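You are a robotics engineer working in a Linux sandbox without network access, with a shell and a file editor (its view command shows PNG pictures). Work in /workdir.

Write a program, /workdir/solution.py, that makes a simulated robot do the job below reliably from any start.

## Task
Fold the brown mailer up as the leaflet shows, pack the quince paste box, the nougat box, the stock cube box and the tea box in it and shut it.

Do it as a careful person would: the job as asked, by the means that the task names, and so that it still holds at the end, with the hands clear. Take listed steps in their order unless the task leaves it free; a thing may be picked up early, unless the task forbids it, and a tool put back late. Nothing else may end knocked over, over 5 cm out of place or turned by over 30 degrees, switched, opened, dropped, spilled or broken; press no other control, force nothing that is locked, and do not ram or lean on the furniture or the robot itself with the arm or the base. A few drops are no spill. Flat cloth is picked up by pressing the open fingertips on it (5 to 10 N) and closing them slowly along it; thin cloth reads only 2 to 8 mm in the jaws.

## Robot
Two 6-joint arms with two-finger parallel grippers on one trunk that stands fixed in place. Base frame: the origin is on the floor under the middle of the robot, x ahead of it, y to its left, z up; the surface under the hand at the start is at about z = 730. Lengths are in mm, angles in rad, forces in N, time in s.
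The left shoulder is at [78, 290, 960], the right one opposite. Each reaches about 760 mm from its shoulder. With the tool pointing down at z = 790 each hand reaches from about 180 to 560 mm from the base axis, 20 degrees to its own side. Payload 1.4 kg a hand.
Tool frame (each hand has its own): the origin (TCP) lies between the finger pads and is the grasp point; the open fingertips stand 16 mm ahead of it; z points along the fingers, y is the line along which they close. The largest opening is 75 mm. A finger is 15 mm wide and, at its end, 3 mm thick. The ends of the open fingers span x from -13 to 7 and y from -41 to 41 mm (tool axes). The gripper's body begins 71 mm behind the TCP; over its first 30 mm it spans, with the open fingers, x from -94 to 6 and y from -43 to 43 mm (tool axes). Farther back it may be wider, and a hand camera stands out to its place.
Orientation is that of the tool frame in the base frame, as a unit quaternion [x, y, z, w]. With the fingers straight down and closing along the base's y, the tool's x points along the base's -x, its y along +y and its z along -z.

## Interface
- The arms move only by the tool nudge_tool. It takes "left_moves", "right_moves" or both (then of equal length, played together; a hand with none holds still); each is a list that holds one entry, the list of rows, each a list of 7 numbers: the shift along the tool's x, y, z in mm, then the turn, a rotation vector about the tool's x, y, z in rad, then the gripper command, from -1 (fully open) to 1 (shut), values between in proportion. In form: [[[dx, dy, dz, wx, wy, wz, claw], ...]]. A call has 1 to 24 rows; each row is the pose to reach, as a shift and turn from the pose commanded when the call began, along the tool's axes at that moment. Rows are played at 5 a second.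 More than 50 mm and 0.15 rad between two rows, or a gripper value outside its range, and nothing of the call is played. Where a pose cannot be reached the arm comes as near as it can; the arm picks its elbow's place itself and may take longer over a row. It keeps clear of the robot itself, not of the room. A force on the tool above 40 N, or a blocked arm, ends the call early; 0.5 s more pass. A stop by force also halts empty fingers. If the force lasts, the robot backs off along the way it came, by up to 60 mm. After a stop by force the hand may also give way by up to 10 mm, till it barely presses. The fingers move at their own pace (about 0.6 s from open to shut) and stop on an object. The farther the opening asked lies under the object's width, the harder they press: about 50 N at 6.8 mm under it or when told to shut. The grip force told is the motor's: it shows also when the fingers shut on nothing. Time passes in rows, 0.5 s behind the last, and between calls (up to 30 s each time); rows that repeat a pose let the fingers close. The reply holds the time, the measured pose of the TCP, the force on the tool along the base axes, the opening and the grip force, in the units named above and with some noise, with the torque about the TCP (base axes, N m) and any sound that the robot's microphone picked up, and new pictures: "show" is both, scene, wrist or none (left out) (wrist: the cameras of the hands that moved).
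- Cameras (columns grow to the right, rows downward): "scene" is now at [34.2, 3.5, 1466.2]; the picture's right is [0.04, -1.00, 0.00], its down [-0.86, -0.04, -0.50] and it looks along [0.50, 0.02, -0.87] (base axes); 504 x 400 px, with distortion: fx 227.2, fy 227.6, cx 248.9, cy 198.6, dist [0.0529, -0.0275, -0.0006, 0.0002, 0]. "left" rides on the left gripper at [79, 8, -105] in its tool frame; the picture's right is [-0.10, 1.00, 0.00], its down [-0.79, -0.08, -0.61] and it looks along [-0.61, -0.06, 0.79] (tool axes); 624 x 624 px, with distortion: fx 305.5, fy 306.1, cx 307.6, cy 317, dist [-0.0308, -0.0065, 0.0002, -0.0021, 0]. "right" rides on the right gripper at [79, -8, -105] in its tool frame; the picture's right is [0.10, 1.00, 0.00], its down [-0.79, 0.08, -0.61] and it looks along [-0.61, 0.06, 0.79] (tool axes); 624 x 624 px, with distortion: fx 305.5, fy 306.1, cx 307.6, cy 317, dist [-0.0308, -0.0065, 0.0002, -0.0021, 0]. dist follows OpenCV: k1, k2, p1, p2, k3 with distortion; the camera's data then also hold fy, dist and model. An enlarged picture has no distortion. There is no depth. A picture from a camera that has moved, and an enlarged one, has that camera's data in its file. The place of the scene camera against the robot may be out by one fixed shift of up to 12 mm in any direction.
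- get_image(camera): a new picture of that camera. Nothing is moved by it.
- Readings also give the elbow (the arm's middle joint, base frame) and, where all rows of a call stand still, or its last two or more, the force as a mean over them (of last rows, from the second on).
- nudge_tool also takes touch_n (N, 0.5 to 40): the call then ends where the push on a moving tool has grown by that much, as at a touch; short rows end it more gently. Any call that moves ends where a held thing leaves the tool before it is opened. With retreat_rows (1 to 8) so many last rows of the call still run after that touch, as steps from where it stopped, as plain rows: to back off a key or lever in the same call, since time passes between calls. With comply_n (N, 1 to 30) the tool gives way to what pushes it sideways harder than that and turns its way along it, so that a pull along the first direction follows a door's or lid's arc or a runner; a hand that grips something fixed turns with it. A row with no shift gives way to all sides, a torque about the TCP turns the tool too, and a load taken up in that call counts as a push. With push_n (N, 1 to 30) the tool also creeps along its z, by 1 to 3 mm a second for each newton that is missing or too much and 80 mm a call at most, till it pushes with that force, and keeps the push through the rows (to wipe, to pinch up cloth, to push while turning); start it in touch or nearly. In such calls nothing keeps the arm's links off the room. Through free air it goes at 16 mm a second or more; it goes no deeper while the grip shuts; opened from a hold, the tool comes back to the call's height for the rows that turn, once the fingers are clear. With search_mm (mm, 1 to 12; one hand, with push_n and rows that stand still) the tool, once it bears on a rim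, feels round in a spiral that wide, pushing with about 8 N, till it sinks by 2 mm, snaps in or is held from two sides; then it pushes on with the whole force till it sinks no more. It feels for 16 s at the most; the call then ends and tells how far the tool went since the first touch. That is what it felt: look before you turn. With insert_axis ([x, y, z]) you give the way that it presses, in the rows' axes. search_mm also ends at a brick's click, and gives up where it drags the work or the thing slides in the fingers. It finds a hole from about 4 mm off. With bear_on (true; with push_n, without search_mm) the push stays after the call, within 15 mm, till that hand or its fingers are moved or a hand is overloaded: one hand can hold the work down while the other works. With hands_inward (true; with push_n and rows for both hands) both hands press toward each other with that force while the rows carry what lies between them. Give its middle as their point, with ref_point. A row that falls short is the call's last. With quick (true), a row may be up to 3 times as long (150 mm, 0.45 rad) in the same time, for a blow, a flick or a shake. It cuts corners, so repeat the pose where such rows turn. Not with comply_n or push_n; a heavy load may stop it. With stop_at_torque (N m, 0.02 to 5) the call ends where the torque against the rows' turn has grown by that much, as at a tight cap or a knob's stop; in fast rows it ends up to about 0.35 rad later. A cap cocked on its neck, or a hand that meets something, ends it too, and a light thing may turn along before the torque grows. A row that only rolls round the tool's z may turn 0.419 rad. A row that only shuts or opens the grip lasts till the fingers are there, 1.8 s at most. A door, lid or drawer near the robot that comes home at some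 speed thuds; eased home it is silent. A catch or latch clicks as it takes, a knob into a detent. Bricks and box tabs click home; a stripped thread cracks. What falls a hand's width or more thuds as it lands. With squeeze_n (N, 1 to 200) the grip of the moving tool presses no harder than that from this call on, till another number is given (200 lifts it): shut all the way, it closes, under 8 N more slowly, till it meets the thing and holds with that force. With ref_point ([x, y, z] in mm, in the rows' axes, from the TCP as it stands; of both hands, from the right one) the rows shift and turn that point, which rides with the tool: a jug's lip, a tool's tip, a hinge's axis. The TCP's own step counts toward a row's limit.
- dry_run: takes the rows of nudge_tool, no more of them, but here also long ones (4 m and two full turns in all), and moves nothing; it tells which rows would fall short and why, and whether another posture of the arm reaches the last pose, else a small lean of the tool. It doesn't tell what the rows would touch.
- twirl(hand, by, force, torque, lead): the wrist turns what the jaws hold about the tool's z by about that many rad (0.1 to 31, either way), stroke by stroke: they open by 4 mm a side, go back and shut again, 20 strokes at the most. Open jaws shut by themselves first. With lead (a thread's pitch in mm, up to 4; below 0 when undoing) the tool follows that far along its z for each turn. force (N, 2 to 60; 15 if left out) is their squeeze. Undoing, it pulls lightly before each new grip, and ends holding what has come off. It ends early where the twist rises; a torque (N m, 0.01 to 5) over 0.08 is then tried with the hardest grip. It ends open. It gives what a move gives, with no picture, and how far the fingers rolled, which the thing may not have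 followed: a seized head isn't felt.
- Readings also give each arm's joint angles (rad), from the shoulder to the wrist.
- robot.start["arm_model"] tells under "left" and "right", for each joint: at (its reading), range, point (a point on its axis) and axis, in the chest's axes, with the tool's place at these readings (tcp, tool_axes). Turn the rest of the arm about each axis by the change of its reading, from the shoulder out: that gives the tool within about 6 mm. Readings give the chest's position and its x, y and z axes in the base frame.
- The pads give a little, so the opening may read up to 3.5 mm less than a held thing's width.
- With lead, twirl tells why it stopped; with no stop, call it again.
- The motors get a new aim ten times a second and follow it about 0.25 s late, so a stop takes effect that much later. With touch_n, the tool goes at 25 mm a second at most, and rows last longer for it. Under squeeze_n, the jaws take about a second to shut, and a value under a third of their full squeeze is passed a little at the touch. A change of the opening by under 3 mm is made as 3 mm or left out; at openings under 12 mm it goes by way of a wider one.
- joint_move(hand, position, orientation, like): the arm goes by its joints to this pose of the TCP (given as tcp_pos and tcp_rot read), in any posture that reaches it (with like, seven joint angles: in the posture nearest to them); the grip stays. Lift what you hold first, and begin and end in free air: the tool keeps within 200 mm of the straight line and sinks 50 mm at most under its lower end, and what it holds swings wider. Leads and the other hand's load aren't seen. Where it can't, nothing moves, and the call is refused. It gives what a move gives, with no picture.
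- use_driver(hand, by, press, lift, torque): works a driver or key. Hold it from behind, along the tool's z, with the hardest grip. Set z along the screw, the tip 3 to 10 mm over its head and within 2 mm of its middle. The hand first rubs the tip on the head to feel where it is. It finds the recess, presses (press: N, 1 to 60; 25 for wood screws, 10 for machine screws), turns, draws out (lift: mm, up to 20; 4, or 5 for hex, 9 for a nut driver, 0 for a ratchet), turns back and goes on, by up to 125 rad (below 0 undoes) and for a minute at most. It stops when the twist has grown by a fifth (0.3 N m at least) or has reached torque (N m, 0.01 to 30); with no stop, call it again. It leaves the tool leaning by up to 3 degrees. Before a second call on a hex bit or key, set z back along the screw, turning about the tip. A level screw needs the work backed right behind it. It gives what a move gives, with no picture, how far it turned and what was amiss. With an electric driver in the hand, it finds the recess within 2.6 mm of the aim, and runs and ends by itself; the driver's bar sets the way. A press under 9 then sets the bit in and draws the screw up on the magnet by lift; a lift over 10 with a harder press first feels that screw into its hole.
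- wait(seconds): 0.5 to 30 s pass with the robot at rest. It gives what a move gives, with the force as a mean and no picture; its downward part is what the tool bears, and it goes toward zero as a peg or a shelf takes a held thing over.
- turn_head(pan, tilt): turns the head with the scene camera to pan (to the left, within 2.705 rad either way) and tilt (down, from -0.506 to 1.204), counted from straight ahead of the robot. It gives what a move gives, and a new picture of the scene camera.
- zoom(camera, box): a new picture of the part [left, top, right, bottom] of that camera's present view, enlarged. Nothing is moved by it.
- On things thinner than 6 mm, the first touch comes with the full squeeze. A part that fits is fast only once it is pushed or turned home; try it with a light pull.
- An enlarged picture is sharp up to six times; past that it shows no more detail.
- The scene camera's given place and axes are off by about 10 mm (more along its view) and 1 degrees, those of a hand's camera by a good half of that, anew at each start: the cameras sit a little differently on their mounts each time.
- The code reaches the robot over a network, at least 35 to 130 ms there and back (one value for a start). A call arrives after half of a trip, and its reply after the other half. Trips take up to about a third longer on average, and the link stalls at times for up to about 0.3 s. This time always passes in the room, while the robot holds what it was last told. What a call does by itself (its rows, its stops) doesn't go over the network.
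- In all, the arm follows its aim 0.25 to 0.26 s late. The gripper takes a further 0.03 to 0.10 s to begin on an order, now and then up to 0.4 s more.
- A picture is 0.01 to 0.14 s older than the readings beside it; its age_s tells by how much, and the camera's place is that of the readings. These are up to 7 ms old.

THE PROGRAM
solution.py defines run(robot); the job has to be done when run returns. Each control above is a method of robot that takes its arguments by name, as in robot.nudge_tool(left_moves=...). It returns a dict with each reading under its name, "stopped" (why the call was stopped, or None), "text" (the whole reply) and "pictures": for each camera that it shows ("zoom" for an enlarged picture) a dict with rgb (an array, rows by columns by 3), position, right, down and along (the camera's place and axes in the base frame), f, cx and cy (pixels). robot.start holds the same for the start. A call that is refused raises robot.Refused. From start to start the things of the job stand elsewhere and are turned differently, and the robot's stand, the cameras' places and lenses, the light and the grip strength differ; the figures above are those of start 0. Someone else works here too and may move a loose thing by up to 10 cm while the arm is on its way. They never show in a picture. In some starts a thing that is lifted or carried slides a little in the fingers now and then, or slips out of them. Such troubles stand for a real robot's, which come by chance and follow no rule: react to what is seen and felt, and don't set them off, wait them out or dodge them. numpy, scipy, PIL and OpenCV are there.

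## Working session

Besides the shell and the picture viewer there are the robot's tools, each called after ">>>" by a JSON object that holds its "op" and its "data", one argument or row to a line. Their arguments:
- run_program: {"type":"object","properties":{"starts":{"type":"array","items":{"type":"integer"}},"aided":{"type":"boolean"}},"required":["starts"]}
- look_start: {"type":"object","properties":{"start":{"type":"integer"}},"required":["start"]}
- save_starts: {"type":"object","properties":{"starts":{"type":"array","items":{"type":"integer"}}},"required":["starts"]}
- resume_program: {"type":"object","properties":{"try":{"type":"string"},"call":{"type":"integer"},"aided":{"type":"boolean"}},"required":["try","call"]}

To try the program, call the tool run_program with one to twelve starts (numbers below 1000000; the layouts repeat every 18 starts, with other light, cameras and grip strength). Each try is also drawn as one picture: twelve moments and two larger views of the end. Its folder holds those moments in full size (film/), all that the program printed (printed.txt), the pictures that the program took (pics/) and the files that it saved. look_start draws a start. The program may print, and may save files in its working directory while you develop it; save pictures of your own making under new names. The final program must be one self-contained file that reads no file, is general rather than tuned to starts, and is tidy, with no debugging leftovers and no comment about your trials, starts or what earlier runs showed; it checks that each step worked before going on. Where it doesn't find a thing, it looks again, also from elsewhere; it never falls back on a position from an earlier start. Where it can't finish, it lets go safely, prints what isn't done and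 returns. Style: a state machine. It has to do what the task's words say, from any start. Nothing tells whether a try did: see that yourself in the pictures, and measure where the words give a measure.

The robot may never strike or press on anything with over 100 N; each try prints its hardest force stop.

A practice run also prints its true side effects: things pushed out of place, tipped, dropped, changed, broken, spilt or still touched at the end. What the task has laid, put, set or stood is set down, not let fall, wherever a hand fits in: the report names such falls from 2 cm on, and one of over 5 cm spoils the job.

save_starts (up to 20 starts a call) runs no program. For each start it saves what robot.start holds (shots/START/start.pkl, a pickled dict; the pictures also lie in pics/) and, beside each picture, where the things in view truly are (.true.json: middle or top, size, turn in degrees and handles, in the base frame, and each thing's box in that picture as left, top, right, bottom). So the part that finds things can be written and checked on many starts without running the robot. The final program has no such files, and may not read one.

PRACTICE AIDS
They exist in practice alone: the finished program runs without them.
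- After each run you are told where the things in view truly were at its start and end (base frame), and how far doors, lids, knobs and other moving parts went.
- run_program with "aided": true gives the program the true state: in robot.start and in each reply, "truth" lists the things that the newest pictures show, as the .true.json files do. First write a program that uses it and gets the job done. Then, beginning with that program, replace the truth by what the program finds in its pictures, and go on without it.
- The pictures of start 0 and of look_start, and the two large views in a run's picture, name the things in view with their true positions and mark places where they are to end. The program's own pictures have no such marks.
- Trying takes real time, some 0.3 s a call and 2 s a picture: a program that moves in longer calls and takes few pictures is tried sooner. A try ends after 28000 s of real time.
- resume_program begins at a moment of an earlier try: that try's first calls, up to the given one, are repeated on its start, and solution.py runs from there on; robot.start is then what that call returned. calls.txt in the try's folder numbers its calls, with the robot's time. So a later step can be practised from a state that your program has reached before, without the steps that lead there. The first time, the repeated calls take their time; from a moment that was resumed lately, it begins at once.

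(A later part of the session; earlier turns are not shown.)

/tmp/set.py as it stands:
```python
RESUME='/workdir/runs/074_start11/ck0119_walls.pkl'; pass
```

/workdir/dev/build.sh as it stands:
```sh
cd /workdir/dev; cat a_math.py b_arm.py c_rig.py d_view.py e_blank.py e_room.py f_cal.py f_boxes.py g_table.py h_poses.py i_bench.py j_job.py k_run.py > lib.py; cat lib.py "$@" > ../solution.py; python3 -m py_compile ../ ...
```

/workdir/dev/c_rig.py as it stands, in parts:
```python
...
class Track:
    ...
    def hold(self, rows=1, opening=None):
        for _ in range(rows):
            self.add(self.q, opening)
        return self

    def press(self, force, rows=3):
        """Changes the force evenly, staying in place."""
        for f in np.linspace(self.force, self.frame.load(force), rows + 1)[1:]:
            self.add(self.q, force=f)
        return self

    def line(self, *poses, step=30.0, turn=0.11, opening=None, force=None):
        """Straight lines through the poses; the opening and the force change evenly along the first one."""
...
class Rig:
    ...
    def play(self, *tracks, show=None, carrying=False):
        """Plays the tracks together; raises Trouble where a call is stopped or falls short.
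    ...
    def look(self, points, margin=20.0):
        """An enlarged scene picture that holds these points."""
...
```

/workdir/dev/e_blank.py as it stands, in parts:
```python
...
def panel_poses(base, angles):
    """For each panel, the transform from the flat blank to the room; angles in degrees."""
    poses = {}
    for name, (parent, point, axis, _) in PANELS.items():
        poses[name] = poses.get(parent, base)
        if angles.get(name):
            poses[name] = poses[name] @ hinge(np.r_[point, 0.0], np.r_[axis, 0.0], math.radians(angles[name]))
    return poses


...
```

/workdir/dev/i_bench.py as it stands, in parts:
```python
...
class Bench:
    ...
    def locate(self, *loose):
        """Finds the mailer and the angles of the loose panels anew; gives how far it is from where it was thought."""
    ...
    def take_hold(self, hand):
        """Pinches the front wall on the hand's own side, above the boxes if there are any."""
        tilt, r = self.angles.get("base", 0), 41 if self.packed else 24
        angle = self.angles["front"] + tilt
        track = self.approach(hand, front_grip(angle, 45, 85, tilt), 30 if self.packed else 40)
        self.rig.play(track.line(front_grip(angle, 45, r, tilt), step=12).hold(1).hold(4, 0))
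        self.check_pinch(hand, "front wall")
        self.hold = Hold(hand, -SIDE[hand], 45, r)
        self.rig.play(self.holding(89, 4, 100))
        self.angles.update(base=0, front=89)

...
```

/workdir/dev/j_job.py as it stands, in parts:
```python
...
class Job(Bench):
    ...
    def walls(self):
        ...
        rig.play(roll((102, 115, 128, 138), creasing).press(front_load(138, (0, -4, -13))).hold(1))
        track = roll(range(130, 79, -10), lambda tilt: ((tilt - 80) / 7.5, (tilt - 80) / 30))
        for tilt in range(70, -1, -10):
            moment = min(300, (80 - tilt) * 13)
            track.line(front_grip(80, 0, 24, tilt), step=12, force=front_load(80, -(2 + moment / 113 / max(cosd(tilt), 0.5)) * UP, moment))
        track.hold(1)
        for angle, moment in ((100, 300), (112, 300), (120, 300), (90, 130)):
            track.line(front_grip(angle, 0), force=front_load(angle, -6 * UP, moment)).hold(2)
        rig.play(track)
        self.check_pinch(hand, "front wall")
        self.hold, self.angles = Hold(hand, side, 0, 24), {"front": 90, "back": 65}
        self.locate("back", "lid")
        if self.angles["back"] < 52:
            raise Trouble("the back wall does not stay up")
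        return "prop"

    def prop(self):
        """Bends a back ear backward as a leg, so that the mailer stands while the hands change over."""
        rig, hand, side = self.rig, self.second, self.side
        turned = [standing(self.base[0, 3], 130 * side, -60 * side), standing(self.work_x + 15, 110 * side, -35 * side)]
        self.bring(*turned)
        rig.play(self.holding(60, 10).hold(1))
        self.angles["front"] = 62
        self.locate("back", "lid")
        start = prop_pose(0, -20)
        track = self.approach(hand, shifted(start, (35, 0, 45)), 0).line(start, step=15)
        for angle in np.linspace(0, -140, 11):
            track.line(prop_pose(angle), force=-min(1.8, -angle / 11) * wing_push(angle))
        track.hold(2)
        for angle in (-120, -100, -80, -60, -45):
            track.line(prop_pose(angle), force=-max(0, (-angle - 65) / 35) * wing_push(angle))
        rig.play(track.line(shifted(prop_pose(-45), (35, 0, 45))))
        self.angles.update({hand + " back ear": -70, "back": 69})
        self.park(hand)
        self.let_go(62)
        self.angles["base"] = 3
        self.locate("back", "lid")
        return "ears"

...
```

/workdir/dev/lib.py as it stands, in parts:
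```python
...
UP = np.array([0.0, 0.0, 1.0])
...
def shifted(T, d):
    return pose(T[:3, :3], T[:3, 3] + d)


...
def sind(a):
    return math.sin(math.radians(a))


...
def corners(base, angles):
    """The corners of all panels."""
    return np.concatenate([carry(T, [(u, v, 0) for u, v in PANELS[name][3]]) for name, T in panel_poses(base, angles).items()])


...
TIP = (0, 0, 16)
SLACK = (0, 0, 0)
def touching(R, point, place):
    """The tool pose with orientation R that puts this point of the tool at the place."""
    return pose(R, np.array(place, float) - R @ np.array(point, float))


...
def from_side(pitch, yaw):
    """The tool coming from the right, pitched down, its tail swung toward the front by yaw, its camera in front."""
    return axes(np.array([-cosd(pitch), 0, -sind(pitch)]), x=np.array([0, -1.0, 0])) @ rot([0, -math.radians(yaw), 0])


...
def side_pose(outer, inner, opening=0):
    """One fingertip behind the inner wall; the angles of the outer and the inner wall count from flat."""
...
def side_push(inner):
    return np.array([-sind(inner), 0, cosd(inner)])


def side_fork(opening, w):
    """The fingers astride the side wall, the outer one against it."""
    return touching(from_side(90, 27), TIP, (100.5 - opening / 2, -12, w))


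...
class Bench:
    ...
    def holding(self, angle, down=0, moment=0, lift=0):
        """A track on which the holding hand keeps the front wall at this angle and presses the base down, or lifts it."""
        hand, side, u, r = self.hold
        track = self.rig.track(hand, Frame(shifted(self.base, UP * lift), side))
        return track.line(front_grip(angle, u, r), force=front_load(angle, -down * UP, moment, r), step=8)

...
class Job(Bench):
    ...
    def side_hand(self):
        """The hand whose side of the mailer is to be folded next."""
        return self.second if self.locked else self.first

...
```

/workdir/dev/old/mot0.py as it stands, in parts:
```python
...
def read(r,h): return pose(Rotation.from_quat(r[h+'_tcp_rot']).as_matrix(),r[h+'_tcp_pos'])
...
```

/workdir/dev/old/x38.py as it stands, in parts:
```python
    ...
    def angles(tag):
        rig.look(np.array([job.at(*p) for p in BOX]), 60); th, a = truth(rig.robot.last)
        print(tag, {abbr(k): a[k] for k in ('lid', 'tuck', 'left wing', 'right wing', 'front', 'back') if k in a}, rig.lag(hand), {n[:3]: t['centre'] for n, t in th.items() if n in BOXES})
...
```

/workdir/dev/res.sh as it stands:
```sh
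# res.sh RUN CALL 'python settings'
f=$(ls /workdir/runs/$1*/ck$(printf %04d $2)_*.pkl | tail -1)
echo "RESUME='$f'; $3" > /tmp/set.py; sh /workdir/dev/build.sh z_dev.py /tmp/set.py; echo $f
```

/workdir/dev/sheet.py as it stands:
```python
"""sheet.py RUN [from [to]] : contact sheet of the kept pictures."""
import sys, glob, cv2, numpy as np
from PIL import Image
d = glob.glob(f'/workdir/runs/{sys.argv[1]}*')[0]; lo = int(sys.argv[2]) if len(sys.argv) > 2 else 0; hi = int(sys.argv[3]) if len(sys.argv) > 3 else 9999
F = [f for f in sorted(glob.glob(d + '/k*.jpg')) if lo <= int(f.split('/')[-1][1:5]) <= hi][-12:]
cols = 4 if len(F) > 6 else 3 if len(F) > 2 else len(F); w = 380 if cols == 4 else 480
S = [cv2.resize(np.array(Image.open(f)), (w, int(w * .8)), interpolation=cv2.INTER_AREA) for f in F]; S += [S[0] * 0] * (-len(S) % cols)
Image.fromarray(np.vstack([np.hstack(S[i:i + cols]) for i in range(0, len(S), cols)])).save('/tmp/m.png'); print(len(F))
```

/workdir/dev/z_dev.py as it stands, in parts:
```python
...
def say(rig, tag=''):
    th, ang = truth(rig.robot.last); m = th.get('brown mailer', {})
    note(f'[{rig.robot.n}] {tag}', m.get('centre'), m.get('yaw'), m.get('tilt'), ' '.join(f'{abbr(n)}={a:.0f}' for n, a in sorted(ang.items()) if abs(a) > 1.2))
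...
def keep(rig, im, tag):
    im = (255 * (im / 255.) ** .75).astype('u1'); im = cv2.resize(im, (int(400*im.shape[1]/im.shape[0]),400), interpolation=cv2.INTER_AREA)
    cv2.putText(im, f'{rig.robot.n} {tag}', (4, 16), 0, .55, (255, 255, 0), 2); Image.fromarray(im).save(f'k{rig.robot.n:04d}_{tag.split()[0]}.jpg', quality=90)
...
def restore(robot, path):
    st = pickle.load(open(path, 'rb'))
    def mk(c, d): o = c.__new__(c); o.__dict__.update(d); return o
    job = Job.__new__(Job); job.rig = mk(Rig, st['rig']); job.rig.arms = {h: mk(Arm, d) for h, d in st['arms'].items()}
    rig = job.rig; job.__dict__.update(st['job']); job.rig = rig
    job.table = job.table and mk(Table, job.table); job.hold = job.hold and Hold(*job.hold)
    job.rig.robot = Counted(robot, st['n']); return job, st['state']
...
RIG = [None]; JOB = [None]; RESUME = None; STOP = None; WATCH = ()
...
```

View /tmp/m.png

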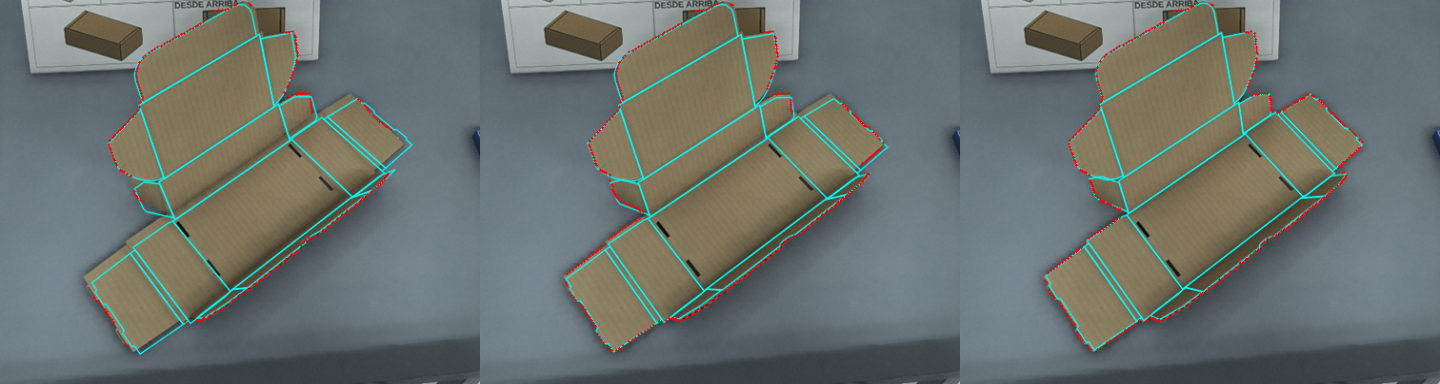

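```bash
cd /workdir/dev; python3 - <<'E'
s=open('e_blank.py').read()
s=s.replace('''    poses = {}
    for name, (parent''','''    poses, base = {}, shifted(base, -113 * sind(min(angles.get("base", 0), 0)) * UP)      # tipped forward, it rests on its front
    for name, (parent''')
open('e_blank.py','w').write(s)
s=open('i_bench.py').read()
s=s.replace('''        tilt, r = self.angles.get("base", 0), 41 if self.packed else 24
        angle = self.angles["front"] + tilt
''','''        tilt, r = max(self.angles.get("base", 0), 0), 41 if self.packed else 24
        angle = self.angles["front"] + self.angles.get("base", 0)
''')
open('i_bench.py','w').write(s)
s=open('j_job.py').read()
s=s.replace('''        self.angles["base"] = 3
        self.locate("back", "lid")''','''        self.angles["base"] = -3
        self.locate("base", "back", "lid")''')
open('j_job.py','w').write(s)
E
sh res.sh 077 128 "pass"
```

```text
/workdir/runs/077_start11/ck0128_prop.pkl
```

>>> {"op": "resume_program", "data": {
  "try": "077_start11",
  "call": 128,
  "aided": true
}}

```text
start 11: the program ran to its end; ended at 340 s after 38 calls; force stops 0; side effects: ob box front is still touched; ob box right side is still touched; ob box right inner is still touched; picture: runs/078_start11/film.png
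truly, at the start (base frame, mm): brown mailer middle [392.0, 9.0, 731.0], turned -80.0 degrees; quince paste box middle [584.0, 423.0, 739.0], turned 153.0 degrees; brown mailer inside top [396.0, 10.0, 733.0], turned -80.0 degrees; nougat box middle [426.0, -305.0, 739.0], turned -129.0 degrees; stock cube box middle [591.0, 259.0, 739.0], turned -99.0 degrees; tea box middle [580.0, -180.0, 739.0], turned -139.0 degrees; brown mailer left inner wall middle [360.0, 197.0, 731.0], turned to 0.0 degrees (shut 90.0, open 0.0); brown mailer left wall top middle [365.0, 166.0, 731.0], turned to 0.0 degrees (shut 90.0, open 0.0); brown mailer left outer wall middle [370.0, 135.0, 731.0], turned to -0.0 degrees (shut 90.0, open 0.0); brown mailer left front ear middle [289.0, 113.0, 731.0], turned to -0.0 degrees (shut 90.0, open 0.0); brown mailer left back ear middle [454.0, 142.0, 731.0], turned to 0.0 degrees (shut 90.0, open 0.0); brown mailer right front ear middle [330.0, -123.0, 731.0], turned to -0.0 degrees (shut 90.0, open 0.0); brown mailer front wall middle [309.0, -5.0, 731.0], turned to 0.0 degrees (shut 90.0, open 0.0); brown mailer right outer wall middle [414.0, -116.0, 731.0], turned to -0.0 degrees (shut 90.0, open 0.0); brown mailer left lid wing middle [541.0, 145.0, 731.0], turned to 0.0 degrees (shut 90.0, open 0.0); brown mailer right wall top middle [419.0, -147.0, 731.0], turned to 0.0 degrees (shut 90.0, open 0.0)
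truly, at the end (base frame, mm): brown mailer middle [420.0, 4.0, 731.0], turned -89.0 degrees; quince paste box middle [324.0, 433.0, 739.0], turned -180.0 degrees; brown mailer inside top [424.0, 4.0, 733.0], turned -89.0 degrees; brown mailer right front ear middle [389.0, -92.0, 760.0], turned to 89.5 degrees (shut 90.0, open 0.0); brown mailer right outer wall middle [422.0, -95.0, 760.0], turned to 89.7 degrees (shut 90.0, open 0.0); brown mailer right inner wall middle [422.0, -88.0, 762.0], turned to 102.6 degrees (shut 90.0, open 0.0); brown mailer right wall top middle [422.0, -91.0, 789.0], turned to 77.7 degrees (shut 90.0, open 0.0); brown mailer front wall middle [361.0, 2.0, 760.0], turned to 86.5 degrees (shut 90.0, open 0.0); brown mailer left front ear middle [358.0, 122.0, 759.0], turned to 0.0 degrees (shut 90.0, open 0.0); brown mailer left outer wall middle [416.0, 131.0, 732.0], turned to 0.6 degrees (shut 90.0, open 0.0); brown mailer back wall middle [479.0, 5.0, 760.0], turned to 83.1 degrees (shut 90.0, open 0.0); brown mailer left wall top middle [415.0, 162.0, 732.0], turned to -0.0 degrees (shut 90.0, open 0.0); brown mailer right lid wing middle [494.0, -102.0, 843.0], turned to -1.4 degrees (shut 90.0, open 0.0); brown mailer left back ear middle [497.0, 115.0, 756.0], turned to -55.4 degrees (shut 90.0, open 0.0); brown mailer left inner wall middle [415.0, 194.0, 732.0], turned to -0.0 degrees (shut 90.0, open 0.0); brown mailer lid middle [490.0, 5.0, 843.0], turned to -0.7 degrees (shut 90.0, open 0.0)
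truly, parts that move: brown mailer left inner wall turns from 90 (shut) to 0 (open) degrees: 0 at the start, 0 to 0 on the way, -0 at the end; brown mailer left wall top turns from 90 (shut) to 0 (open) degrees: 0 at the start, 0 to 0 on the way, -0 at the end; brown mailer left outer wall turns from 90 (shut) to 0 (open) degrees: -0 at the start, -2.4 to 3.2 on the way, 0.6 at the end; brown mailer left front ear turns from 90 (shut) to 0 (open) degrees: -0 at the start, -0 to -0 on the way, 0 at the end; brown mailer left back ear turns from 90 (shut) to 0 (open) degrees: 0 at the start, -81.5 to 0.7 on the way, -55.4 at the end; brown mailer right front ear turns from 90 (shut) to 0 (open) degrees: -0 at the start, -0 to 89.5 on the way, 89.5 at the end; brown mailer front wall turns from 90 (shut) to 0 (open) degrees: 0 at the start, -2.7 to 121.5 on the way, 86.5 at the end; brown mailer right outer wall turns from 90 (shut) to 0 (open) degrees: -0 at the start, -2.1 to 89.7 on the way, 89.7 at the end
!! 164 roll_side the right side wall has not clicked roll_side:1664
Not done: roll_side: the right side wall has not clicked
```

```bash
cd /workdir/dev; cut -c1-230 ../runs/078_start11/log.txt; python3 sheet.py 078 130
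```

```text
== prop call 128 t=0 cpu=0
[129]   bring r:23 w=2.2 lag=[-1  2  2] F=[1 0 2]
[130]   prop r:6 w=2.2 lag=[-2 -3 -2] F=[-1 -2 15]
[131]   locate [ 440.8 -106.9] turn 34.7 d=3.2 share=0.82 back=63 lid=1 | true [434.0, -108.0, 732.0] -55.0 0 back=63 front=60
[132]   approach l:16 w=0.0 lag=[-1  0 -2] F=[-1 -1  2] r:0 w=2.2 lag=[-2 -3 -2] F=[-1 -3 15]
[134]   prop l:24 w=0.0 lag=[-2  0 -3] F=[ 2  1 -2] r:0 w=2.2 lag=[ 1  0 -2] F=[ 0 -1 11]
[135]   park l:16 w=74.6 lag=[-2 -1 -2] F=[ 0  1 -1] r:0 w=2.2 lag=[ 1  0 -2] F=[-1 -1 11]
[136]   let_go r:7 w=30.1 lag=[ 0 -1 -2] F=[ 0  2 -1]
[137]   park r:15 w=74.8 lag=[ 0 -3  1] F=[-2 -1 -3]
[138]   locate [ 448.8 -112.5] turn 31.8 d=13.0 share=0.85 base=-4 back=73 lid=-1 | true [441.0, -114.0, 736.0] -58.0 3 front=62
== ears call 138 t=281 cpu=1
[140]   approach l:27 w=39.6 lag=[-2 -2  3] F=[1 0 2]
[143]   locate [ 448.3 -112. ] turn 31.7 d=0.7 share=0.71  | true [441.0, -114.0, 736.0] -58.0 3 back=69 front=62 Lbe=-73
[144]   take_hold l:11 w=2.2 lag=[0 0 0] F=[1 0 1]
[145]   take_hold l:5 w=2.2 lag=[ 2 -1 -1] F=[-5 -1  3]
[146]   bring l:13 w=2.2 lag=[1 2 1] F=[0 2 2]
[147]   ears l:2 w=2.2 lag=[-2 -1 -3] F=[ 1  0 10]
[148]   locate [426.6  -1.6] turn -0.2 d=2.3 share=0.87 back=77 lid=1 | true [419.0, -2.0, 733.0] -90.0 2 back=77 front=90 Lbe=-59
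[149]   approach l:0 w=2.2 lag=[-2 -1 -3] F=[ 1  1 10] r:11 w=0.0 lag=[0 2 4] F=[1 0 0]
[151]   fold_ear l:0 w=2.2 lag=[-2 -1 -3] F=[-1  1 13] r:27 w=0.0 lag=[ 2 -2 -1] F=[-1 -1 -1]
[152]   approach l:0 w=2.2 lag=[-2 -1 -3] F=[ 0  1 13] r:4 w=0.0 lag=[-1 -2  0] F=[1 2 0]
[154]   fold_ear l:0 w=2.2 lag=[-2 -1 -3] F=[ 0 -1 11] r:27 w=0.0 lag=[ 1  1 -2] F=[-1  0 -1]
[155]   locate [427.3  -0.3] turn 0.4 d=2.2 share=0.82 back=76 lid=2 | true [419.0, -1.0, 733.0] -89.0 2 back=76 front=91 Lbe=-61 Rbe=81 Rfe=85 Rwing=-1
== raise_side call 155 t=315 cpu=2
[156]   raise_side l:5 w=2.2 lag=[-2  0 -3] F=[ 0  0 -1] r:9 w=0.0 lag=[ 2  0 -1] F=[0 0 1]
[157]   raise_side r:6 w=0.0 lag=[ 3 -4 -3] F=[ 1  1 -1]
[158]   raise_side l:9 w=2.2 lag=[-4 -4 -4] F=[-1 -1 13] r:4 w=0.0 lag=[ 3 -1 -4] F=[ 2  1 -2]
[159]   raise_side l:0 w=2.2 lag=[-4 -4 -4] F=[-1  0 13] r:15 w=0.0 lag=[ 0 -3  0] F=[ 0  0 -1]
[160]   raise_side l:2 w=2.2 lag=[-4 -4 -3] F=[-1 -1 14] r:0 w=0.0 lag=[-1 -3  0] F=[ 2  1 -1]
[161]   locate [427.    3.5] turn 1.0 d=4.3 share=0.80 back=75 lid=3 | true [419.0, 4.0, 733.0] -89.0 2 back=76 front=88 Rbe=89 Rfe=89 Rinner=5 Router=88 Rtop=6 Rwing=-1
== roll_side call 161 t=326 cpu=2
   <163> stopped in row 23 (right hand): the held thing left the tool; the commanded pose is now the measured one
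[164]   roll_side l:0 w=2.2 lag=[-3 -4 -3] F=[-1  0 12] r:54 w=8.8 lag=[-1 -5 -3] F=[-2 -1  3]
!! roll_side Trouble('the right side wall has not clicked') roll_side:1664
[165] FAIL [420.0, 4.0, 731.0] -89.0 0 back=83 front=86 Lbe=-55 Rbe=90 Rfe=90 Rinner=103 Router=90 Rtop=78 Rwing=-1
[166] END [420.0, 4.0, 731.0] -89.0 0 back=83 front=86 Lbe=-55 Rbe=90 Rfe=90 Rinner=103 Router=90 Rtop=78 Rwing=-1
time 339.6
8
```

View /tmp/m.png

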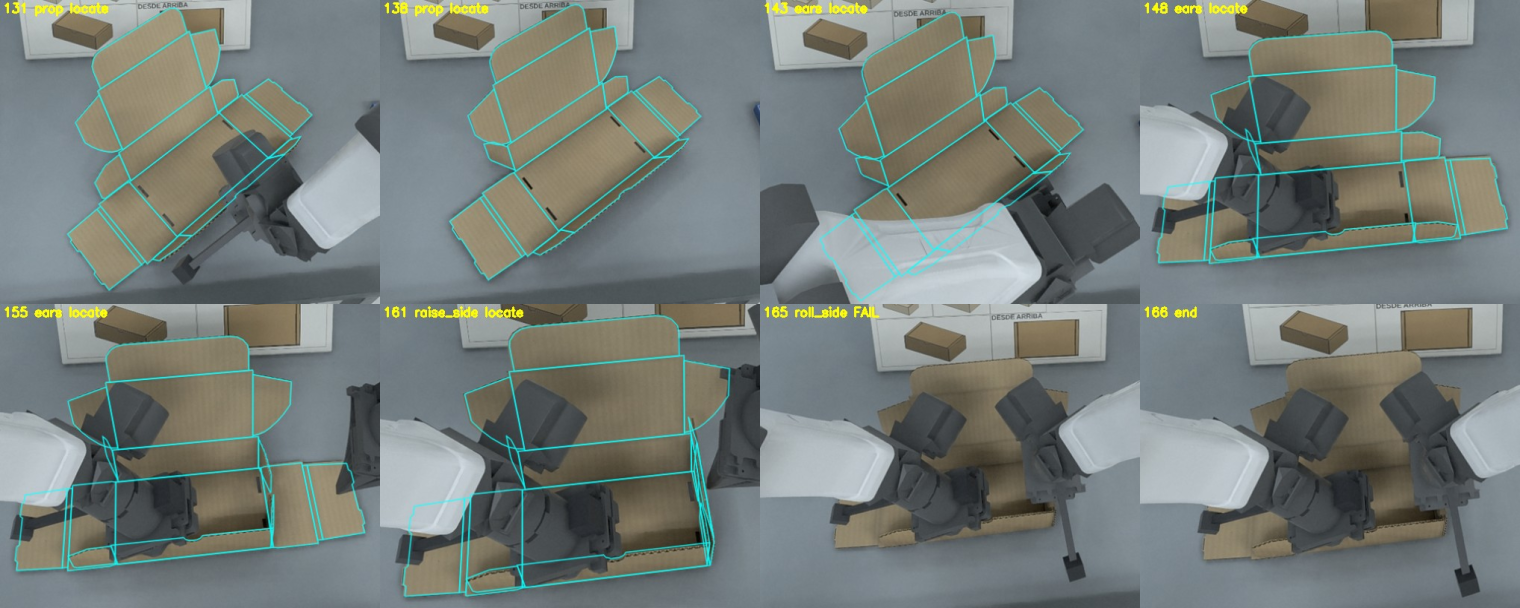

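```bash
cd /workdir; for f in $(grep -l "click" runs/0[3-6]*/printed.txt); do echo $f; grep -B3 -A2 "click" $f | cut -c1-210; done | head -50; cat dev/old/y_side4.py | cut -c1-220
```

```text
runs/056_start11/printed.txt
W13 tip [-93. -17.  18.] lag [ 0. -5.  2.] F [-1. -3.  7.] [159]  [425.0, -11.0, 732.0] -92.0 0 back=84 front=84 Lbe=90 Lfe=90 Linner=104 Louter=90 Ltop=70 Lwing=-1 Rbe=-67
13.9 6.3
   <160> stopped in row 2 (left hand): the held thing left the tool; the commanded pose is now the measured one
   <161> heard: click, click
W10 tip [-95. -17.  12.] lag [-0. -5. -2.] F [-0. -1.  3.] [162]  [425.0, -11.0, 732.0] -92.0 0 back=86 front=85 Lbe=90 Lfe=90 Linner=100 Louter=90 Ltop=80 Lwing=-1 Rbe=-67
9.7 0.8
runs/060_start11/printed.txt
W31 tip [ 88. -18.  21.] lag [ 3. -5. -4.] F [-0. -2.  3.] [202]  [421.0, 8.0, 731.0] -96.0 0 back=88 front=90 Lbe=90 Lfe=90 Linner=98 Louter=90 Ltop=81 Rbe=89 Rfe=90 Rinner=56 Router=89 Rtop=98 Rwing=1
W22 tip [ 89. -17.  20.] lag [-1. -4.  1.] F [-0. -2.  7.] [204]  [421.0, 8.0, 731.0] -96.0 0 back=88 front=90 Lbe=90 Lfe=90 Linner=98 Louter=90 Ltop=81 Rbe=90 Rfe=90 Rinner=65 Router=90 Rtop=95 Rwing=1
W14 tip [ 93. -16.  20.] lag [-1. -4.  3.] F [ 0. -2.  9.] [206]  [421.0, 9.0, 731.0] -96.0 0 back=88 front=90 Lbe=90 Lfe=90 Linner=98 Louter=90 Ltop=81 Rbe=90 Rfe=90 Rinner=100 Router=90 Rtop=72 Rwing=1
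   <207> heard: click, click | stopped in row 2 (right hand): the held thing left the tool; the commanded pose is now the measured one
W10 tip [ 96. -15.  16.] lag [ 0. -3.  1.] F [-1. -0.  6.] [209]  [421.0, 9.0, 731.0] -96.0 0 back=89 front=90 Lbe=90 Lfe=90 Linner=98 Louter=90 Ltop=81 Rbe=90 Rfe=90 Rinner=100 Router=90 Rtop=81 Rwing=1
W7 tip [ 96. -15.  16.] lag [-1. -3.  1.] F [-2. -2.  5.] [211]  [422.0, 9.0, 731.0] -96.0 0 back=89 front=90 Lbe=90 Lfe=90 Linner=98 Louter=90 Ltop=81 Rbe=90 Rfe=90 Rinner=100 Router=90 Rtop=81 Rwing=1
def raise_outer(job, hand, r=27, al=82):
    rig = job.rig; s = -SIDE[hand]; P = lambda *a, **k: side_pose(job, s, *a, **k)
    A = shifted(P(0, 0, r), UP * 12)
    rig.play(job.reach(hand, shifted(A, job.way(s * 55, 0, 30)), 0).line(shifted(A, job.way(s * 50, 0, 0)), step=15), holder_to(job, al + 3, lift=36 if al < 85 else 22))
    rig.play(rig.track(hand).line(A, step=12).hold(1))
    rig.play(rig.track(hand).line(P(20, 26, r), step=8), holder_to(job, al).press(hold_load(job, al, 13, 80)).hold(1))
    t = rig.track(hand)
    for to in np.arange(25, 91, 5): t.line(P(to, to + min(14, to - 19), r), force=flap_force(job, s, to + 20, 1.9))
    rig.play(t.hold(1)); tell(job, hand, f'outer', 0, BOX)
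def fork(job, s, w, W, v=-12, outer=100.5):
    return straddle(job, s, w, v, outer - W / 2)
def roll_inner(job, hand, r=27):
    rig = job.rig; s = -SIDE[hand]; P = lambda *a, **k: side_pose(job, s, *a, **k)
    for ti, W in ((120, 0), (135, 10), (150, 30), (165, 45), (180, 45), (195, 42)):
        rig.play(rig.track(hand).line(P(90, ti, r, W), opening=W, step=8, force=flap_force(job, s, ti, 5)).hold(1))
        if ti > 130: tell(job, hand, f'inner{ti}', ti == 180, BOX)
    for W, w, N in ((38, 42, 7), (35, 32, 7), (31, 22, 6), (22, 16, 5), (14, 12, 5), (7, 10, 4)):
        rig.play(rig.track(hand).line(fork(job, s, w, W, outer=100.5 if W > 10 else 99), opening=W, force=(0, 0, -N), step=4).hold(1))
        tell(job, hand, f'W{W}', W in (31, 7), BOX); print(rig.reply[hand + '_gripper_width'], rig.reply[hand + '_finger_force'])
def roll_inner(job, hand, r=30):
    rig = job.rig; s = -SIDE[hand]; P = lambda *a, **k: side_pose(job, s, *a, **k)
    for ti, W in ((120, 0), (135, 10), (150, 30), (165, 45), (180, 45)):
        rig.play(rig.track(hand).line(P(90, ti, r, W), opening=W, step=8, force=flap_force(job, s, ti, 5)).hold(1))
        if ti > 160: tell(job, hand, f'inner{ti}', 0, BOX)
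    rig.play(holder_to(job, 85, 13, 250).hold(1)); tell(job, hand, f'eased', 0, BOX)
    for W, w, N in ((42, 52, 8), (40, 44, 6), (36, 34, 4), (31, 24, 3), (22, 18, 2)):
        rig.play(rig.track(hand).line(fork(job, s, w, W), opening=W, force=(0, 0, -N), step=4).hold(1))
        tell(job, hand, f'W{W}', W in (31, 7), BOX)
    checkpoint(job, 'w22')
    for W, w, N in ((16, 16, 2), (13, 14, 2), (10, 13, 2), (7, 13, 2)):
        rig.play(rig.track(hand).line(fork(job, s, w, W, outer=100), opening=W, force=(0, 0, -N), step=4).hold(4))
        tell(job, hand, f'W{W}', W in (31, 7), BOX); print(rig.reply[hand + '_gripper_width'], rig.reply[hand + '_finger_force'])
def soft(rig, make):
    for k in range(3):
        try:
            return rig.play(*make())
        except Trouble as e:
            if 'held thing' not in str(e): raise
def roll_inner(job, hand, r=30):
    rig = job.rig; s = -SIDE[hand]; P = lambda *a, **k: side_pose(job, s, *a, **k)
    t = rig.track(hand)
    for ti, W in ((120, 0), (135, 10), (150, 30), (165, 45), (180, 45)):
        t.line(P(90, ti, r, W), opening=W, step=6, force=flap_force(job, s, ti, 5))
    rig.play(t.hold(1)); tell(job, hand, f'inner{ti}', 0, BOX)
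    for W, w, N in ((42, 52, 8), (40, 44, 6), (36, 34, 4), (31, 24, 3), (22, 18, 2), (14, 15, 2), (10, 13, 2), (7, 13, 2)):
        soft(rig, lambda: [rig.track(hand).line(fork(job, s, w, W), opening=W, force=(0, 0, -N), step=4).hold(1 if W > 20 else 3)])
        if W < 40: tell(job, hand, f'W{W}', W in (7,), BOX)
def fold_ear(job, hand, end, wall, first=0, top=152):
    rig = job.rig; s = -SIDE[hand]
    yaw = lambda e: np.interp(e, (-60, 0, 150), (2, 2, 35) if end > 0 else (10, 10, 25))
    pitch = lambda e: np.interp(e, (-60, 0), (40, 44)) if end > 0 else np.interp(e, (0, 90), (50, 70))
    P = lambda e, **k: ear_pose(job, s, end, wall, e, r=np.interp(e, (-30, 20), (44, 38)), pitch=pitch(e), yaw=yaw(e), **k)
    A = P(first, off=24)
    t = job.reach(hand, shifted(A, job.way(s * 55, 0, 55)), 0).line(A, step=15)
    for e in np.linspace(first, top, int((top - first) / 15) + 1):
        t.line(P(e), force=ear_force(job, s, end, wall, e, 1.8 * min(1, (e - first) / 20)))
    rig.play(t.hold(1)); tell(job, hand, f'ear{end}', 1, BOX)
    t = rig.track(hand)
    for e in (135, 115, 95, 75, 60):
        t.line(P(e), force=ear_force(job, s, end, wall, e, max(0, (e - 85) / 40)))
    rig.play(t.line(shifted(P(60), job.way(s * 55, 0, 55)))); tell(job, hand, 'out', 0, BOX)
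    job.angles[hand + (' back ear' if end > 0 else ' front ear')] = 80
def refind(job, tag, **k):
    v = job.rig.look(edge_points(panel_poses(job.base, job.angles)), 100); t0 = time.time()
    job.base = spot_mailer(v, job.base, job.angles); print('spot', job.base[:2, 3], math.degrees(yaw_of(job.base)), time.time() - t0); sync(job, tag, **k)
def away(job, hand):
    job.rig.play(job.reach(hand, job.park_pose(hand), 75))
```

```bash
cd /workdir/dev; python3 - <<'E'
s=open('j_job.py').read()
s=s.replace('''        rig.play(track)
        if rig.clicks - clicks < 2:
''','''        rig.play(track)
        for opening in (7, 5, 3):
            if rig.clicks - clicks < 2:
                track = self.track(hand).press(SLACK, 1).hold(3, 15).line(side_fork(15, 32), step=8).line(side_fork(8, 32), opening=opening)
                rig.play(track.hold(4).line(side_fork(8, 14), step=3, force=-10 * UP).hold(2))
        if rig.clicks - clicks < 2:
''')
open('j_job.py','w').write(s)
E
sh res.sh 078 161 "pass"
```

```text
/workdir/runs/078_start11/ck0161_roll_side.pkl
```

>>> {"op": "resume_program", "data": {
  "try": "078_start11",
  "call": 161,
  "aided": true
}}

```text
start 11: the program ran to its end; ended at 356 s after 9 calls; force stops 0; side effects: ob box front is still touched; ob box right side is still touched; ob box right inner is still touched; picture: runs/079_start11/film.png
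truly, at the start (base frame, mm): brown mailer middle [392.0, 9.0, 731.0], turned -80.0 degrees; quince paste box middle [584.0, 423.0, 739.0], turned 153.0 degrees; brown mailer inside top [396.0, 10.0, 733.0], turned -80.0 degrees; nougat box middle [426.0, -305.0, 739.0], turned -129.0 degrees; stock cube box middle [591.0, 259.0, 739.0], turned -99.0 degrees; tea box middle [580.0, -180.0, 739.0], turned -139.0 degrees; brown mailer left inner wall middle [360.0, 197.0, 731.0], turned to 0.0 degrees (shut 90.0, open 0.0); brown mailer left wall top middle [365.0, 166.0, 731.0], turned to 0.0 degrees (shut 90.0, open 0.0); brown mailer left outer wall middle [370.0, 135.0, 731.0], turned to -0.0 degrees (shut 90.0, open 0.0); brown mailer left front ear middle [289.0, 113.0, 731.0], turned to -0.0 degrees (shut 90.0, open 0.0); brown mailer left back ear middle [454.0, 142.0, 731.0], turned to 0.0 degrees (shut 90.0, open 0.0); brown mailer right front ear middle [330.0, -123.0, 731.0], turned to -0.0 degrees (shut 90.0, open 0.0); brown mailer front wall middle [309.0, -5.0, 731.0], turned to 0.0 degrees (shut 90.0, open 0.0); brown mailer right outer wall middle [414.0, -116.0, 731.0], turned to -0.0 degrees (shut 90.0, open 0.0); brown mailer left lid wing middle [541.0, 145.0, 731.0], turned to 0.0 degrees (shut 90.0, open 0.0); brown mailer right wall top middle [419.0, -147.0, 731.0], turned to 0.0 degrees (shut 90.0, open 0.0)
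truly, at the end (base frame, mm): brown mailer middle [418.0, 2.0, 731.0], turned -89.0 degrees; quince paste box middle [324.0, 433.0, 739.0], turned -180.0 degrees; brown mailer inside top [422.0, 2.0, 733.0], turned -89.0 degrees; stock cube box middle [448.0, 434.0, 739.0], turned 179.0 degrees; brown mailer right inner wall middle [419.0, -90.0, 762.0], turned to 104.7 degrees (shut 90.0, open 0.0); brown mailer right outer wall middle [419.0, -96.0, 760.0], turned to 89.8 degrees (shut 90.0, open 0.0); brown mailer right wall top middle [419.0, -93.0, 789.0], turned to 75.6 degrees (shut 90.0, open 0.0); brown mailer right front ear middle [386.0, -93.0, 760.0], turned to 89.5 degrees (shut 90.0, open 0.0); brown mailer right back ear middle [454.0, -92.0, 761.0], turned to 89.5 degrees (shut 90.0, open 0.0); brown mailer front wall middle [360.0, 2.0, 760.0], turned to 86.9 degrees (shut 90.0, open 0.0); brown mailer left front ear middle [359.0, 121.0, 759.0], turned to 0.0 degrees (shut 90.0, open 0.0); brown mailer left outer wall middle [417.0, 129.0, 732.0], turned to 0.6 degrees (shut 90.0, open 0.0); brown mailer right lid wing middle [491.0, -105.0, 843.0], turned to -1.4 degrees (shut 90.0, open 0.0); brown mailer back wall middle [478.0, 3.0, 760.0], turned to 83.0 degrees (shut 90.0, open 0.0); brown mailer left wall top middle [417.0, 161.0, 732.0], turned to -0.0 degrees (shut 90.0, open 0.0); brown mailer lid middle [489.0, 3.0, 843.0], turned to -0.7 degrees (shut 90.0, open 0.0)
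truly, parts that move: brown mailer left inner wall turns from 90 (shut) to 0 (open) degrees: 0 at the start, 0 to 0 on the way, -0 at the end; brown mailer left wall top turns from 90 (shut) to 0 (open) degrees: 0 at the start, 0 to 0 on the way, -0 at the end; brown mailer left outer wall turns from 90 (shut) to 0 (open) degrees: -0 at the start, -0 to 0.8 on the way, 0.6 at the end; brown mailer left front ear turns from 90 (shut) to 0 (open) degrees: -0 at the start, -0 to -0 on the way, 0 at the end; brown mailer left back ear turns from 90 (shut) to 0 (open) degrees: 0 at the start, -81.5 to 0.1 on the way, -61.2 at the end; brown mailer right front ear turns from 90 (shut) to 0 (open) degrees: -0 at the start, -0 to 90 on the way, 89.5 at the end; brown mailer front wall turns from 90 (shut) to 0 (open) degrees: 0 at the start, 0 to 92.2 on the way, 86.9 at the end; brown mailer right outer wall turns from 90 (shut) to 0 (open) degrees: -0 at the start, -0 to 90.4 on the way, 89.8 at the end
!! 168 roll_side the right side wall has not clicked roll_side:1668
Not done: roll_side: the right side wall has not clicked
```

```bash
cd /workdir/dev; cut -c1-230 ../runs/079_start11/log.txt | grep -v " park "; python3 sheet.py 079 130
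```

```text
== roll_side call 161 t=0 cpu=0
   <163> stopped in row 14 (right hand): the held thing left the tool; the commanded pose is now the measured one
   <164> stopped in row 10 (right hand): the held thing left the tool; the commanded pose is now the measured one
[165]   roll_side l:0 w=2.2 lag=[-4 -3 -3] F=[-1 -1 13] r:54 w=9.0 lag=[-2 -5  0] F=[-1 -1  6]
[166]   roll_side l:0 w=2.2 lag=[-4 -3 -3] F=[ 1 -1 13] r:20 w=9.0 lag=[-1 -3  6] F=[ 0 -2 16]
[167]   roll_side l:0 w=2.2 lag=[-4 -3 -3] F=[ 1  0 13] r:20 w=8.8 lag=[-1 -2  9] F=[ 0 -2 19]
[168]   roll_side l:0 w=2.2 lag=[-4 -3 -3] F=[ 1  1 12] r:20 w=8.8 lag=[ 0 -2 10] F=[ 1 -2 20]
!! roll_side Trouble('the right side wall has not clicked') roll_side:1668
[169] FAIL [418.0, 2.0, 731.0] -89.0 0 back=83 front=87 Rbe=90 Rfe=90 Rinner=105 Router=90 Rtop=76 Rwing=-1
[170] END [418.0, 2.0, 731.0] -89.0 0 back=83 front=87 Rbe=90 Rfe=90 Rinner=105 Router=90 Rtop=76 Rwing=-1
time 355.6
2
```

View /tmp/m.png

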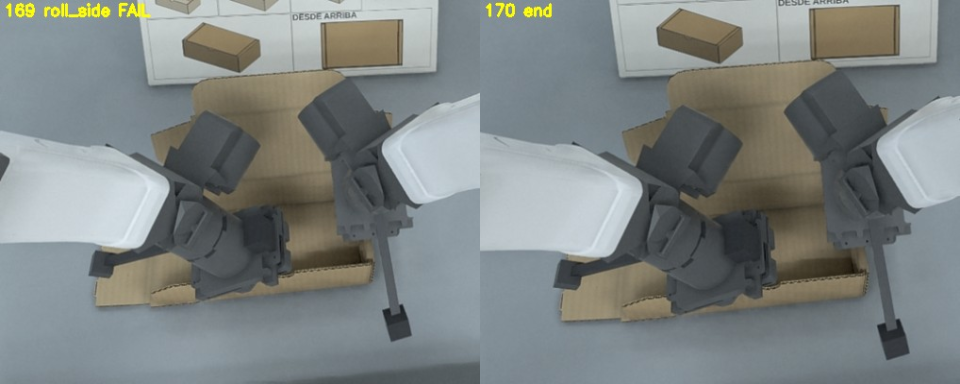

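```bash
cd /workdir/dev; cat > /tmp/x.py <<'E'
def run(robot):
    job, state = restore(robot, RESUME); RIG[0], JOB[0] = job.rig, job; rig=job.rig; self=job
    hand = self.side_hand()
    def tell(tag):
        v = rig.look(corners(job.base, job.angles), 10); say(rig, f'{tag} clicks {rig.clicks}')
    track = self.track(hand)
    for inner, opening in ((120, 0), (135, 10), (150, 30), (165, 45), (180, 45)):
        track.line(side_pose(90, inner, opening), opening=opening, step=6, force=5 * side_push(inner))
    rig.play(track.hold(2)); tell('180')
    for opening, w, down in ((42, 52, 8), (40, 44, 6), (36, 36, 5), (29, 32, 4), (22, 30, 4), (17, 26, 5), (14, 21, 6), (11, 16, 7), (8, 12, 7)):
        if opening == 22: rig.play(self.holding(86, 0, 250, lift=8).hold(1)); tell('lift')
        rig.play(self.track(hand).line(side_fork(opening, w), opening=opening, force=-down * UP, step=3).hold(2)); tell(f'W{opening}')
E
sh res.sh 078 161 "pass"; sh build.sh z_dev.py /tmp/set.py /tmp/x.py
```

```text
/workdir/runs/078_start11/ck0161_roll_side.pkl
```

>>> {"op": "resume_program", "data": {
  "try": "078_start11",
  "call": 161,
  "aided": true
}}

```text
start 11: the program ran to its end; ended at 349 s after 24 calls; force stops 0; side effects: ob box is still touched; ob box front is still touched; ob box right side is still touched; ob box right inner is still touched; picture: runs/080_start11/film.png
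truly, at the start (base frame, mm): brown mailer middle [392.0, 9.0, 731.0], turned -80.0 degrees; quince paste box middle [584.0, 423.0, 739.0], turned 153.0 degrees; brown mailer inside top [396.0, 10.0, 733.0], turned -80.0 degrees; nougat box middle [426.0, -305.0, 739.0], turned -129.0 degrees; stock cube box middle [591.0, 259.0, 739.0], turned -99.0 degrees; tea box middle [580.0, -180.0, 739.0], turned -139.0 degrees; brown mailer left inner wall middle [360.0, 197.0, 731.0], turned to 0.0 degrees (shut 90.0, open 0.0); brown mailer left wall top middle [365.0, 166.0, 731.0], turned to 0.0 degrees (shut 90.0, open 0.0); brown mailer left outer wall middle [370.0, 135.0, 731.0], turned to -0.0 degrees (shut 90.0, open 0.0); brown mailer left front ear middle [289.0, 113.0, 731.0], turned to -0.0 degrees (shut 90.0, open 0.0); brown mailer left back ear middle [454.0, 142.0, 731.0], turned to 0.0 degrees (shut 90.0, open 0.0); brown mailer right front ear middle [330.0, -123.0, 731.0], turned to -0.0 degrees (shut 90.0, open 0.0); brown mailer front wall middle [309.0, -5.0, 731.0], turned to 0.0 degrees (shut 90.0, open 0.0); brown mailer right outer wall middle [414.0, -116.0, 731.0], turned to -0.0 degrees (shut 90.0, open 0.0); brown mailer left lid wing middle [541.0, 145.0, 731.0], turned to 0.0 degrees (shut 90.0, open 0.0); brown mailer right wall top middle [419.0, -147.0, 731.0], turned to 0.0 degrees (shut 90.0, open 0.0)
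truly, at the end (base frame, mm): brown mailer middle [417.0, 6.0, 733.0], turned -89.0 degrees; quince paste box middle [324.0, 433.0, 739.0], turned -180.0 degrees; brown mailer inside top [421.0, 6.0, 735.0], turned -89.0 degrees; tea box middle [326.0, -438.0, 739.0], turned -179.0 degrees; brown mailer right front ear middle [386.0, -90.0, 762.0], turned to 89.5 degrees (shut 90.0, open 0.0); brown mailer right outer wall middle [419.0, -93.0, 761.0], turned to 89.9 degrees (shut 90.0, open 0.0); brown mailer right inner wall middle [419.0, -87.0, 764.0], turned to 109.2 degrees (shut 90.0, open 0.0); brown mailer right wall top middle [420.0, -90.0, 791.0], turned to 70.9 degrees (shut 90.0, open 0.0); brown mailer front wall middle [359.0, 4.0, 762.0], turned to 86.0 degrees (shut 90.0, open 0.0); brown mailer right back ear middle [454.0, -89.0, 762.0], turned to 89.5 degrees (shut 90.0, open 0.0); brown mailer left front ear middle [356.0, 124.0, 762.0], turned to 0.0 degrees (shut 90.0, open 0.0); brown mailer left outer wall middle [414.0, 133.0, 735.0], turned to 0.6 degrees (shut 90.0, open 0.0); brown mailer left wall top middle [413.0, 164.0, 735.0], turned to -0.0 degrees (shut 90.0, open 0.0); brown mailer back wall middle [477.0, 7.0, 761.0], turned to 82.6 degrees (shut 90.0, open 0.0); brown mailer right lid wing middle [493.0, -102.0, 843.0], turned to -1.4 degrees (shut 90.0, open 0.0); brown mailer left back ear middle [495.0, 116.0, 757.0], turned to -54.8 degrees (shut 90.0, open 0.0)
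truly, parts that move: brown mailer left inner wall turns from 90 (shut) to 0 (open) degrees: 0 at the start, 0 to 0 on the way, 0 at the end; brown mailer left wall top turns from 90 (shut) to 0 (open) degrees: 0 at the start, 0 to 0 on the way, -0 at the end; brown mailer left outer wall turns from 90 (shut) to 0 (open) degrees: -0 at the start, -0 to 0.6 on the way, 0.6 at the end; brown mailer left front ear turns from 90 (shut) to 0 (open) degrees: -0 at the start, -0 to -0 on the way, 0 at the end; brown mailer left back ear turns from 90 (shut) to 0 (open) degrees: 0 at the start, -54.8 to 0 on the way, -54.8 at the end; brown mailer right front ear turns from 90 (shut) to 0 (open) degrees: -0 at the start, -0 to 89.7 on the way, 89.5 at the end; brown mailer front wall turns from 90 (shut) to 0 (open) degrees: 0 at the start, 0 to 87.8 on the way, 86 at the end; brown mailer right outer wall turns from 90 (shut) to 0 (open) degrees: -0 at the start, -0 to 90.1 on the way, 89.9 at the end
```

```bash
cd /workdir/dev; cut -c1-200 ../runs/080_start11/log.txt | grep -v "held thing"
```

```text
[162]   run l:0 w=2.2 lag=[-4 -4 -3] F=[ 0 -2 13] r:13 w=44.7 lag=[-3 -2 -4] F=[0 0 3]
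[163] 180 clicks 0 [419.0, 4.0, 732.0] -89.0 0 back=82 front=86 Rbe=89 Rfe=89 Rinner=17 Router=88 Rtop=78 Rwing=-1
[164]   run l:0 w=2.2 lag=[-4 -4 -3] F=[ 0 -1 13] r:7 w=41.8 lag=[  2 -10 -13] F=[-1  0  3]
[165] W42 clicks 0 [419.0, 4.0, 732.0] -89.0 0 back=83 front=86 Rbe=89 Rfe=89 Rinner=43 Router=88 Rtop=85 Rwing=-1
[166]   run l:0 w=2.2 lag=[-4 -4 -3] F=[-1 -1 12] r:5 w=38.9 lag=[  3 -11 -11] F=[-1  1  2]
[167] W40 clicks 0 [419.0, 4.0, 732.0] -89.0 0 back=83 front=86 Rbe=89 Rfe=89 Rinner=49 Router=88 Rtop=87 Rwing=-1
[168]   run l:0 w=2.2 lag=[-4 -4 -3] F=[ 0 -1 13] r:5 w=36.1 lag=[  2 -11  -9] F=[0 0 2]
[169] W36 clicks 0 [419.0, 4.0, 731.0] -89.0 0 back=84 front=86 Rbe=89 Rfe=89 Rinner=55 Router=88 Rtop=89 Rwing=-1
[170]   run l:0 w=2.2 lag=[-4 -4 -3] F=[-1 -1 12] r:4 w=29.3 lag=[  2 -10  -8] F=[-2 -1  2]
[171] W29 clicks 0 [419.0, 4.0, 731.0] -89.0 0 back=84 front=86 Rbe=90 Rfe=89 Rinner=62 Router=89 Rtop=92 Rwing=-1
[172]   run l:3 w=2.2 lag=[ 1  0 -5] F=[ 2  1 -4] r:0 w=29.3 lag=[  1 -10  -8] F=[-2  0  1]
[173] lift clicks 0 [419.0, 4.0, 733.0] -89.0 1 back=84 front=85 Rbe=89 Rfe=89 Rinner=63 Router=89 Rtop=92 Rwing=-1
[175]   run l:0 w=2.2 lag=[ 0  0 -5] F=[ 2 -1 -4] r:4 w=21.3 lag=[ -1 -10  -7] F=[-2 -3  6]
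[176] W22 clicks 0 [418.0, 5.0, 733.0] -89.0 1 back=84 front=85 Rbe=90 Rfe=90 Rinner=76 Router=90 Rtop=87 Rwing=-1
[177]   run l:0 w=2.2 lag=[-1  0 -6] F=[ 2  0 -5] r:4 w=18.3 lag=[-3 -9 -4] F=[ 0 -2  7]
[178] W17 clicks 0 [419.0, 7.0, 733.0] -88.0 1 back=84 front=86 Rbe=90 Rfe=90 Rinner=87 Router=90 Rtop=80 Rwing=-1
[179]   run l:0 w=2.2 lag=[-2  1 -6] F=[ 1  1 -6] r:4 w=15.6 lag=[-5 -8 -1] F=[-1 -1  8]
[180] W14 clicks 0 [420.0, 9.0, 733.0] -88.0 1 back=83 front=86 Rbe=90 Rfe=90 Rinner=96 Router=90 Rtop=74 Rwing=-1
[182]   run l:0 w=2.2 lag=[ 0 -1 -5] F=[ 2  2 -5] r:4 w=11.7 lag=[  0 -15 -10] F=[ 0 -2  4]
[183] W11 clicks 0 [417.0, 5.0, 733.0] -89.0 1 back=83 front=86 Rbe=90 Rfe=90 Rinner=109 Router=90 Rtop=70 Rwing=-1
[184]   run l:0 w=2.2 lag=[ 0 -1 -5] F=[ 4  2 -5] r:4 w=9.2 lag=[ -2 -15  -7] F=[-3 -3  7]
[185] W8 clicks 0 [417.0, 6.0, 733.0] -89.0 1 back=83 front=86 Rbe=90 Rfe=90 Rinner=109 Router=90 Rtop=71 Rwing=-1
```

```bash
cd /workdir/dev; cat > /tmp/x.py <<'E'
def run(robot):
    job, state = restore(robot, RESUME); RIG[0], JOB[0] = job.rig, job; rig=job.rig; self=job
    hand = self.side_hand()
    def tell(tag):
        v = rig.look(corners(job.base, job.angles), 10); say(rig, f'{tag} clicks {rig.clicks}'); keep(rig, v.rgb, tag)
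    track = self.track(hand)
    for inner, opening in ((120, 0), (135, 10), (150, 30), (165, 45), (180, 45)):
        track.line(side_pose(90, inner, opening), opening=opening, step=6, force=5 * side_push(inner))
    track.hold(2)
    for opening, w, down in ((42, 52, 8), (40, 44, 6), (36, 34, 4), (31, 26, 3), (22, 24, 2), (15, 22, 2)):
        track.line(side_fork(opening, w), opening=opening, force=-down * UP, step=4).hold(2)
    rig.play(track); tell('W15')
    for opening, w in ((11, 19), (8, 17), (12, 14), (9, 12), (12, 11), (16, 14), (30, 20)):
        rig.play(self.track(hand).line(side_fork(opening, w), opening=opening, step=3).hold(3)); tell(f'W{opening}')
    rig.play(self.track(hand).press(SLACK).line(side_fork(30, 80)).hold(3, 0)); tell('out')
    rig.play(self.track(hand).line(touching(from_side(90, 27), TIP, (93.5, -5, 64)), step=5).hold(1).line(touching(from_side(90, 27), TIP, (93.5, -5, 58)), step=3).press(-12 * UP).hold(2)); tell('pressed')
    rig.play(self.track(hand).press(SLACK).line(side_fork(0, 90))); tell('off')
E
sh res.sh 078 161 "pass"; sh build.sh z_dev.py /tmp/set.py /tmp/x.py
```

```text
/workdir/runs/078_start11/ck0161_roll_side.pkl
```

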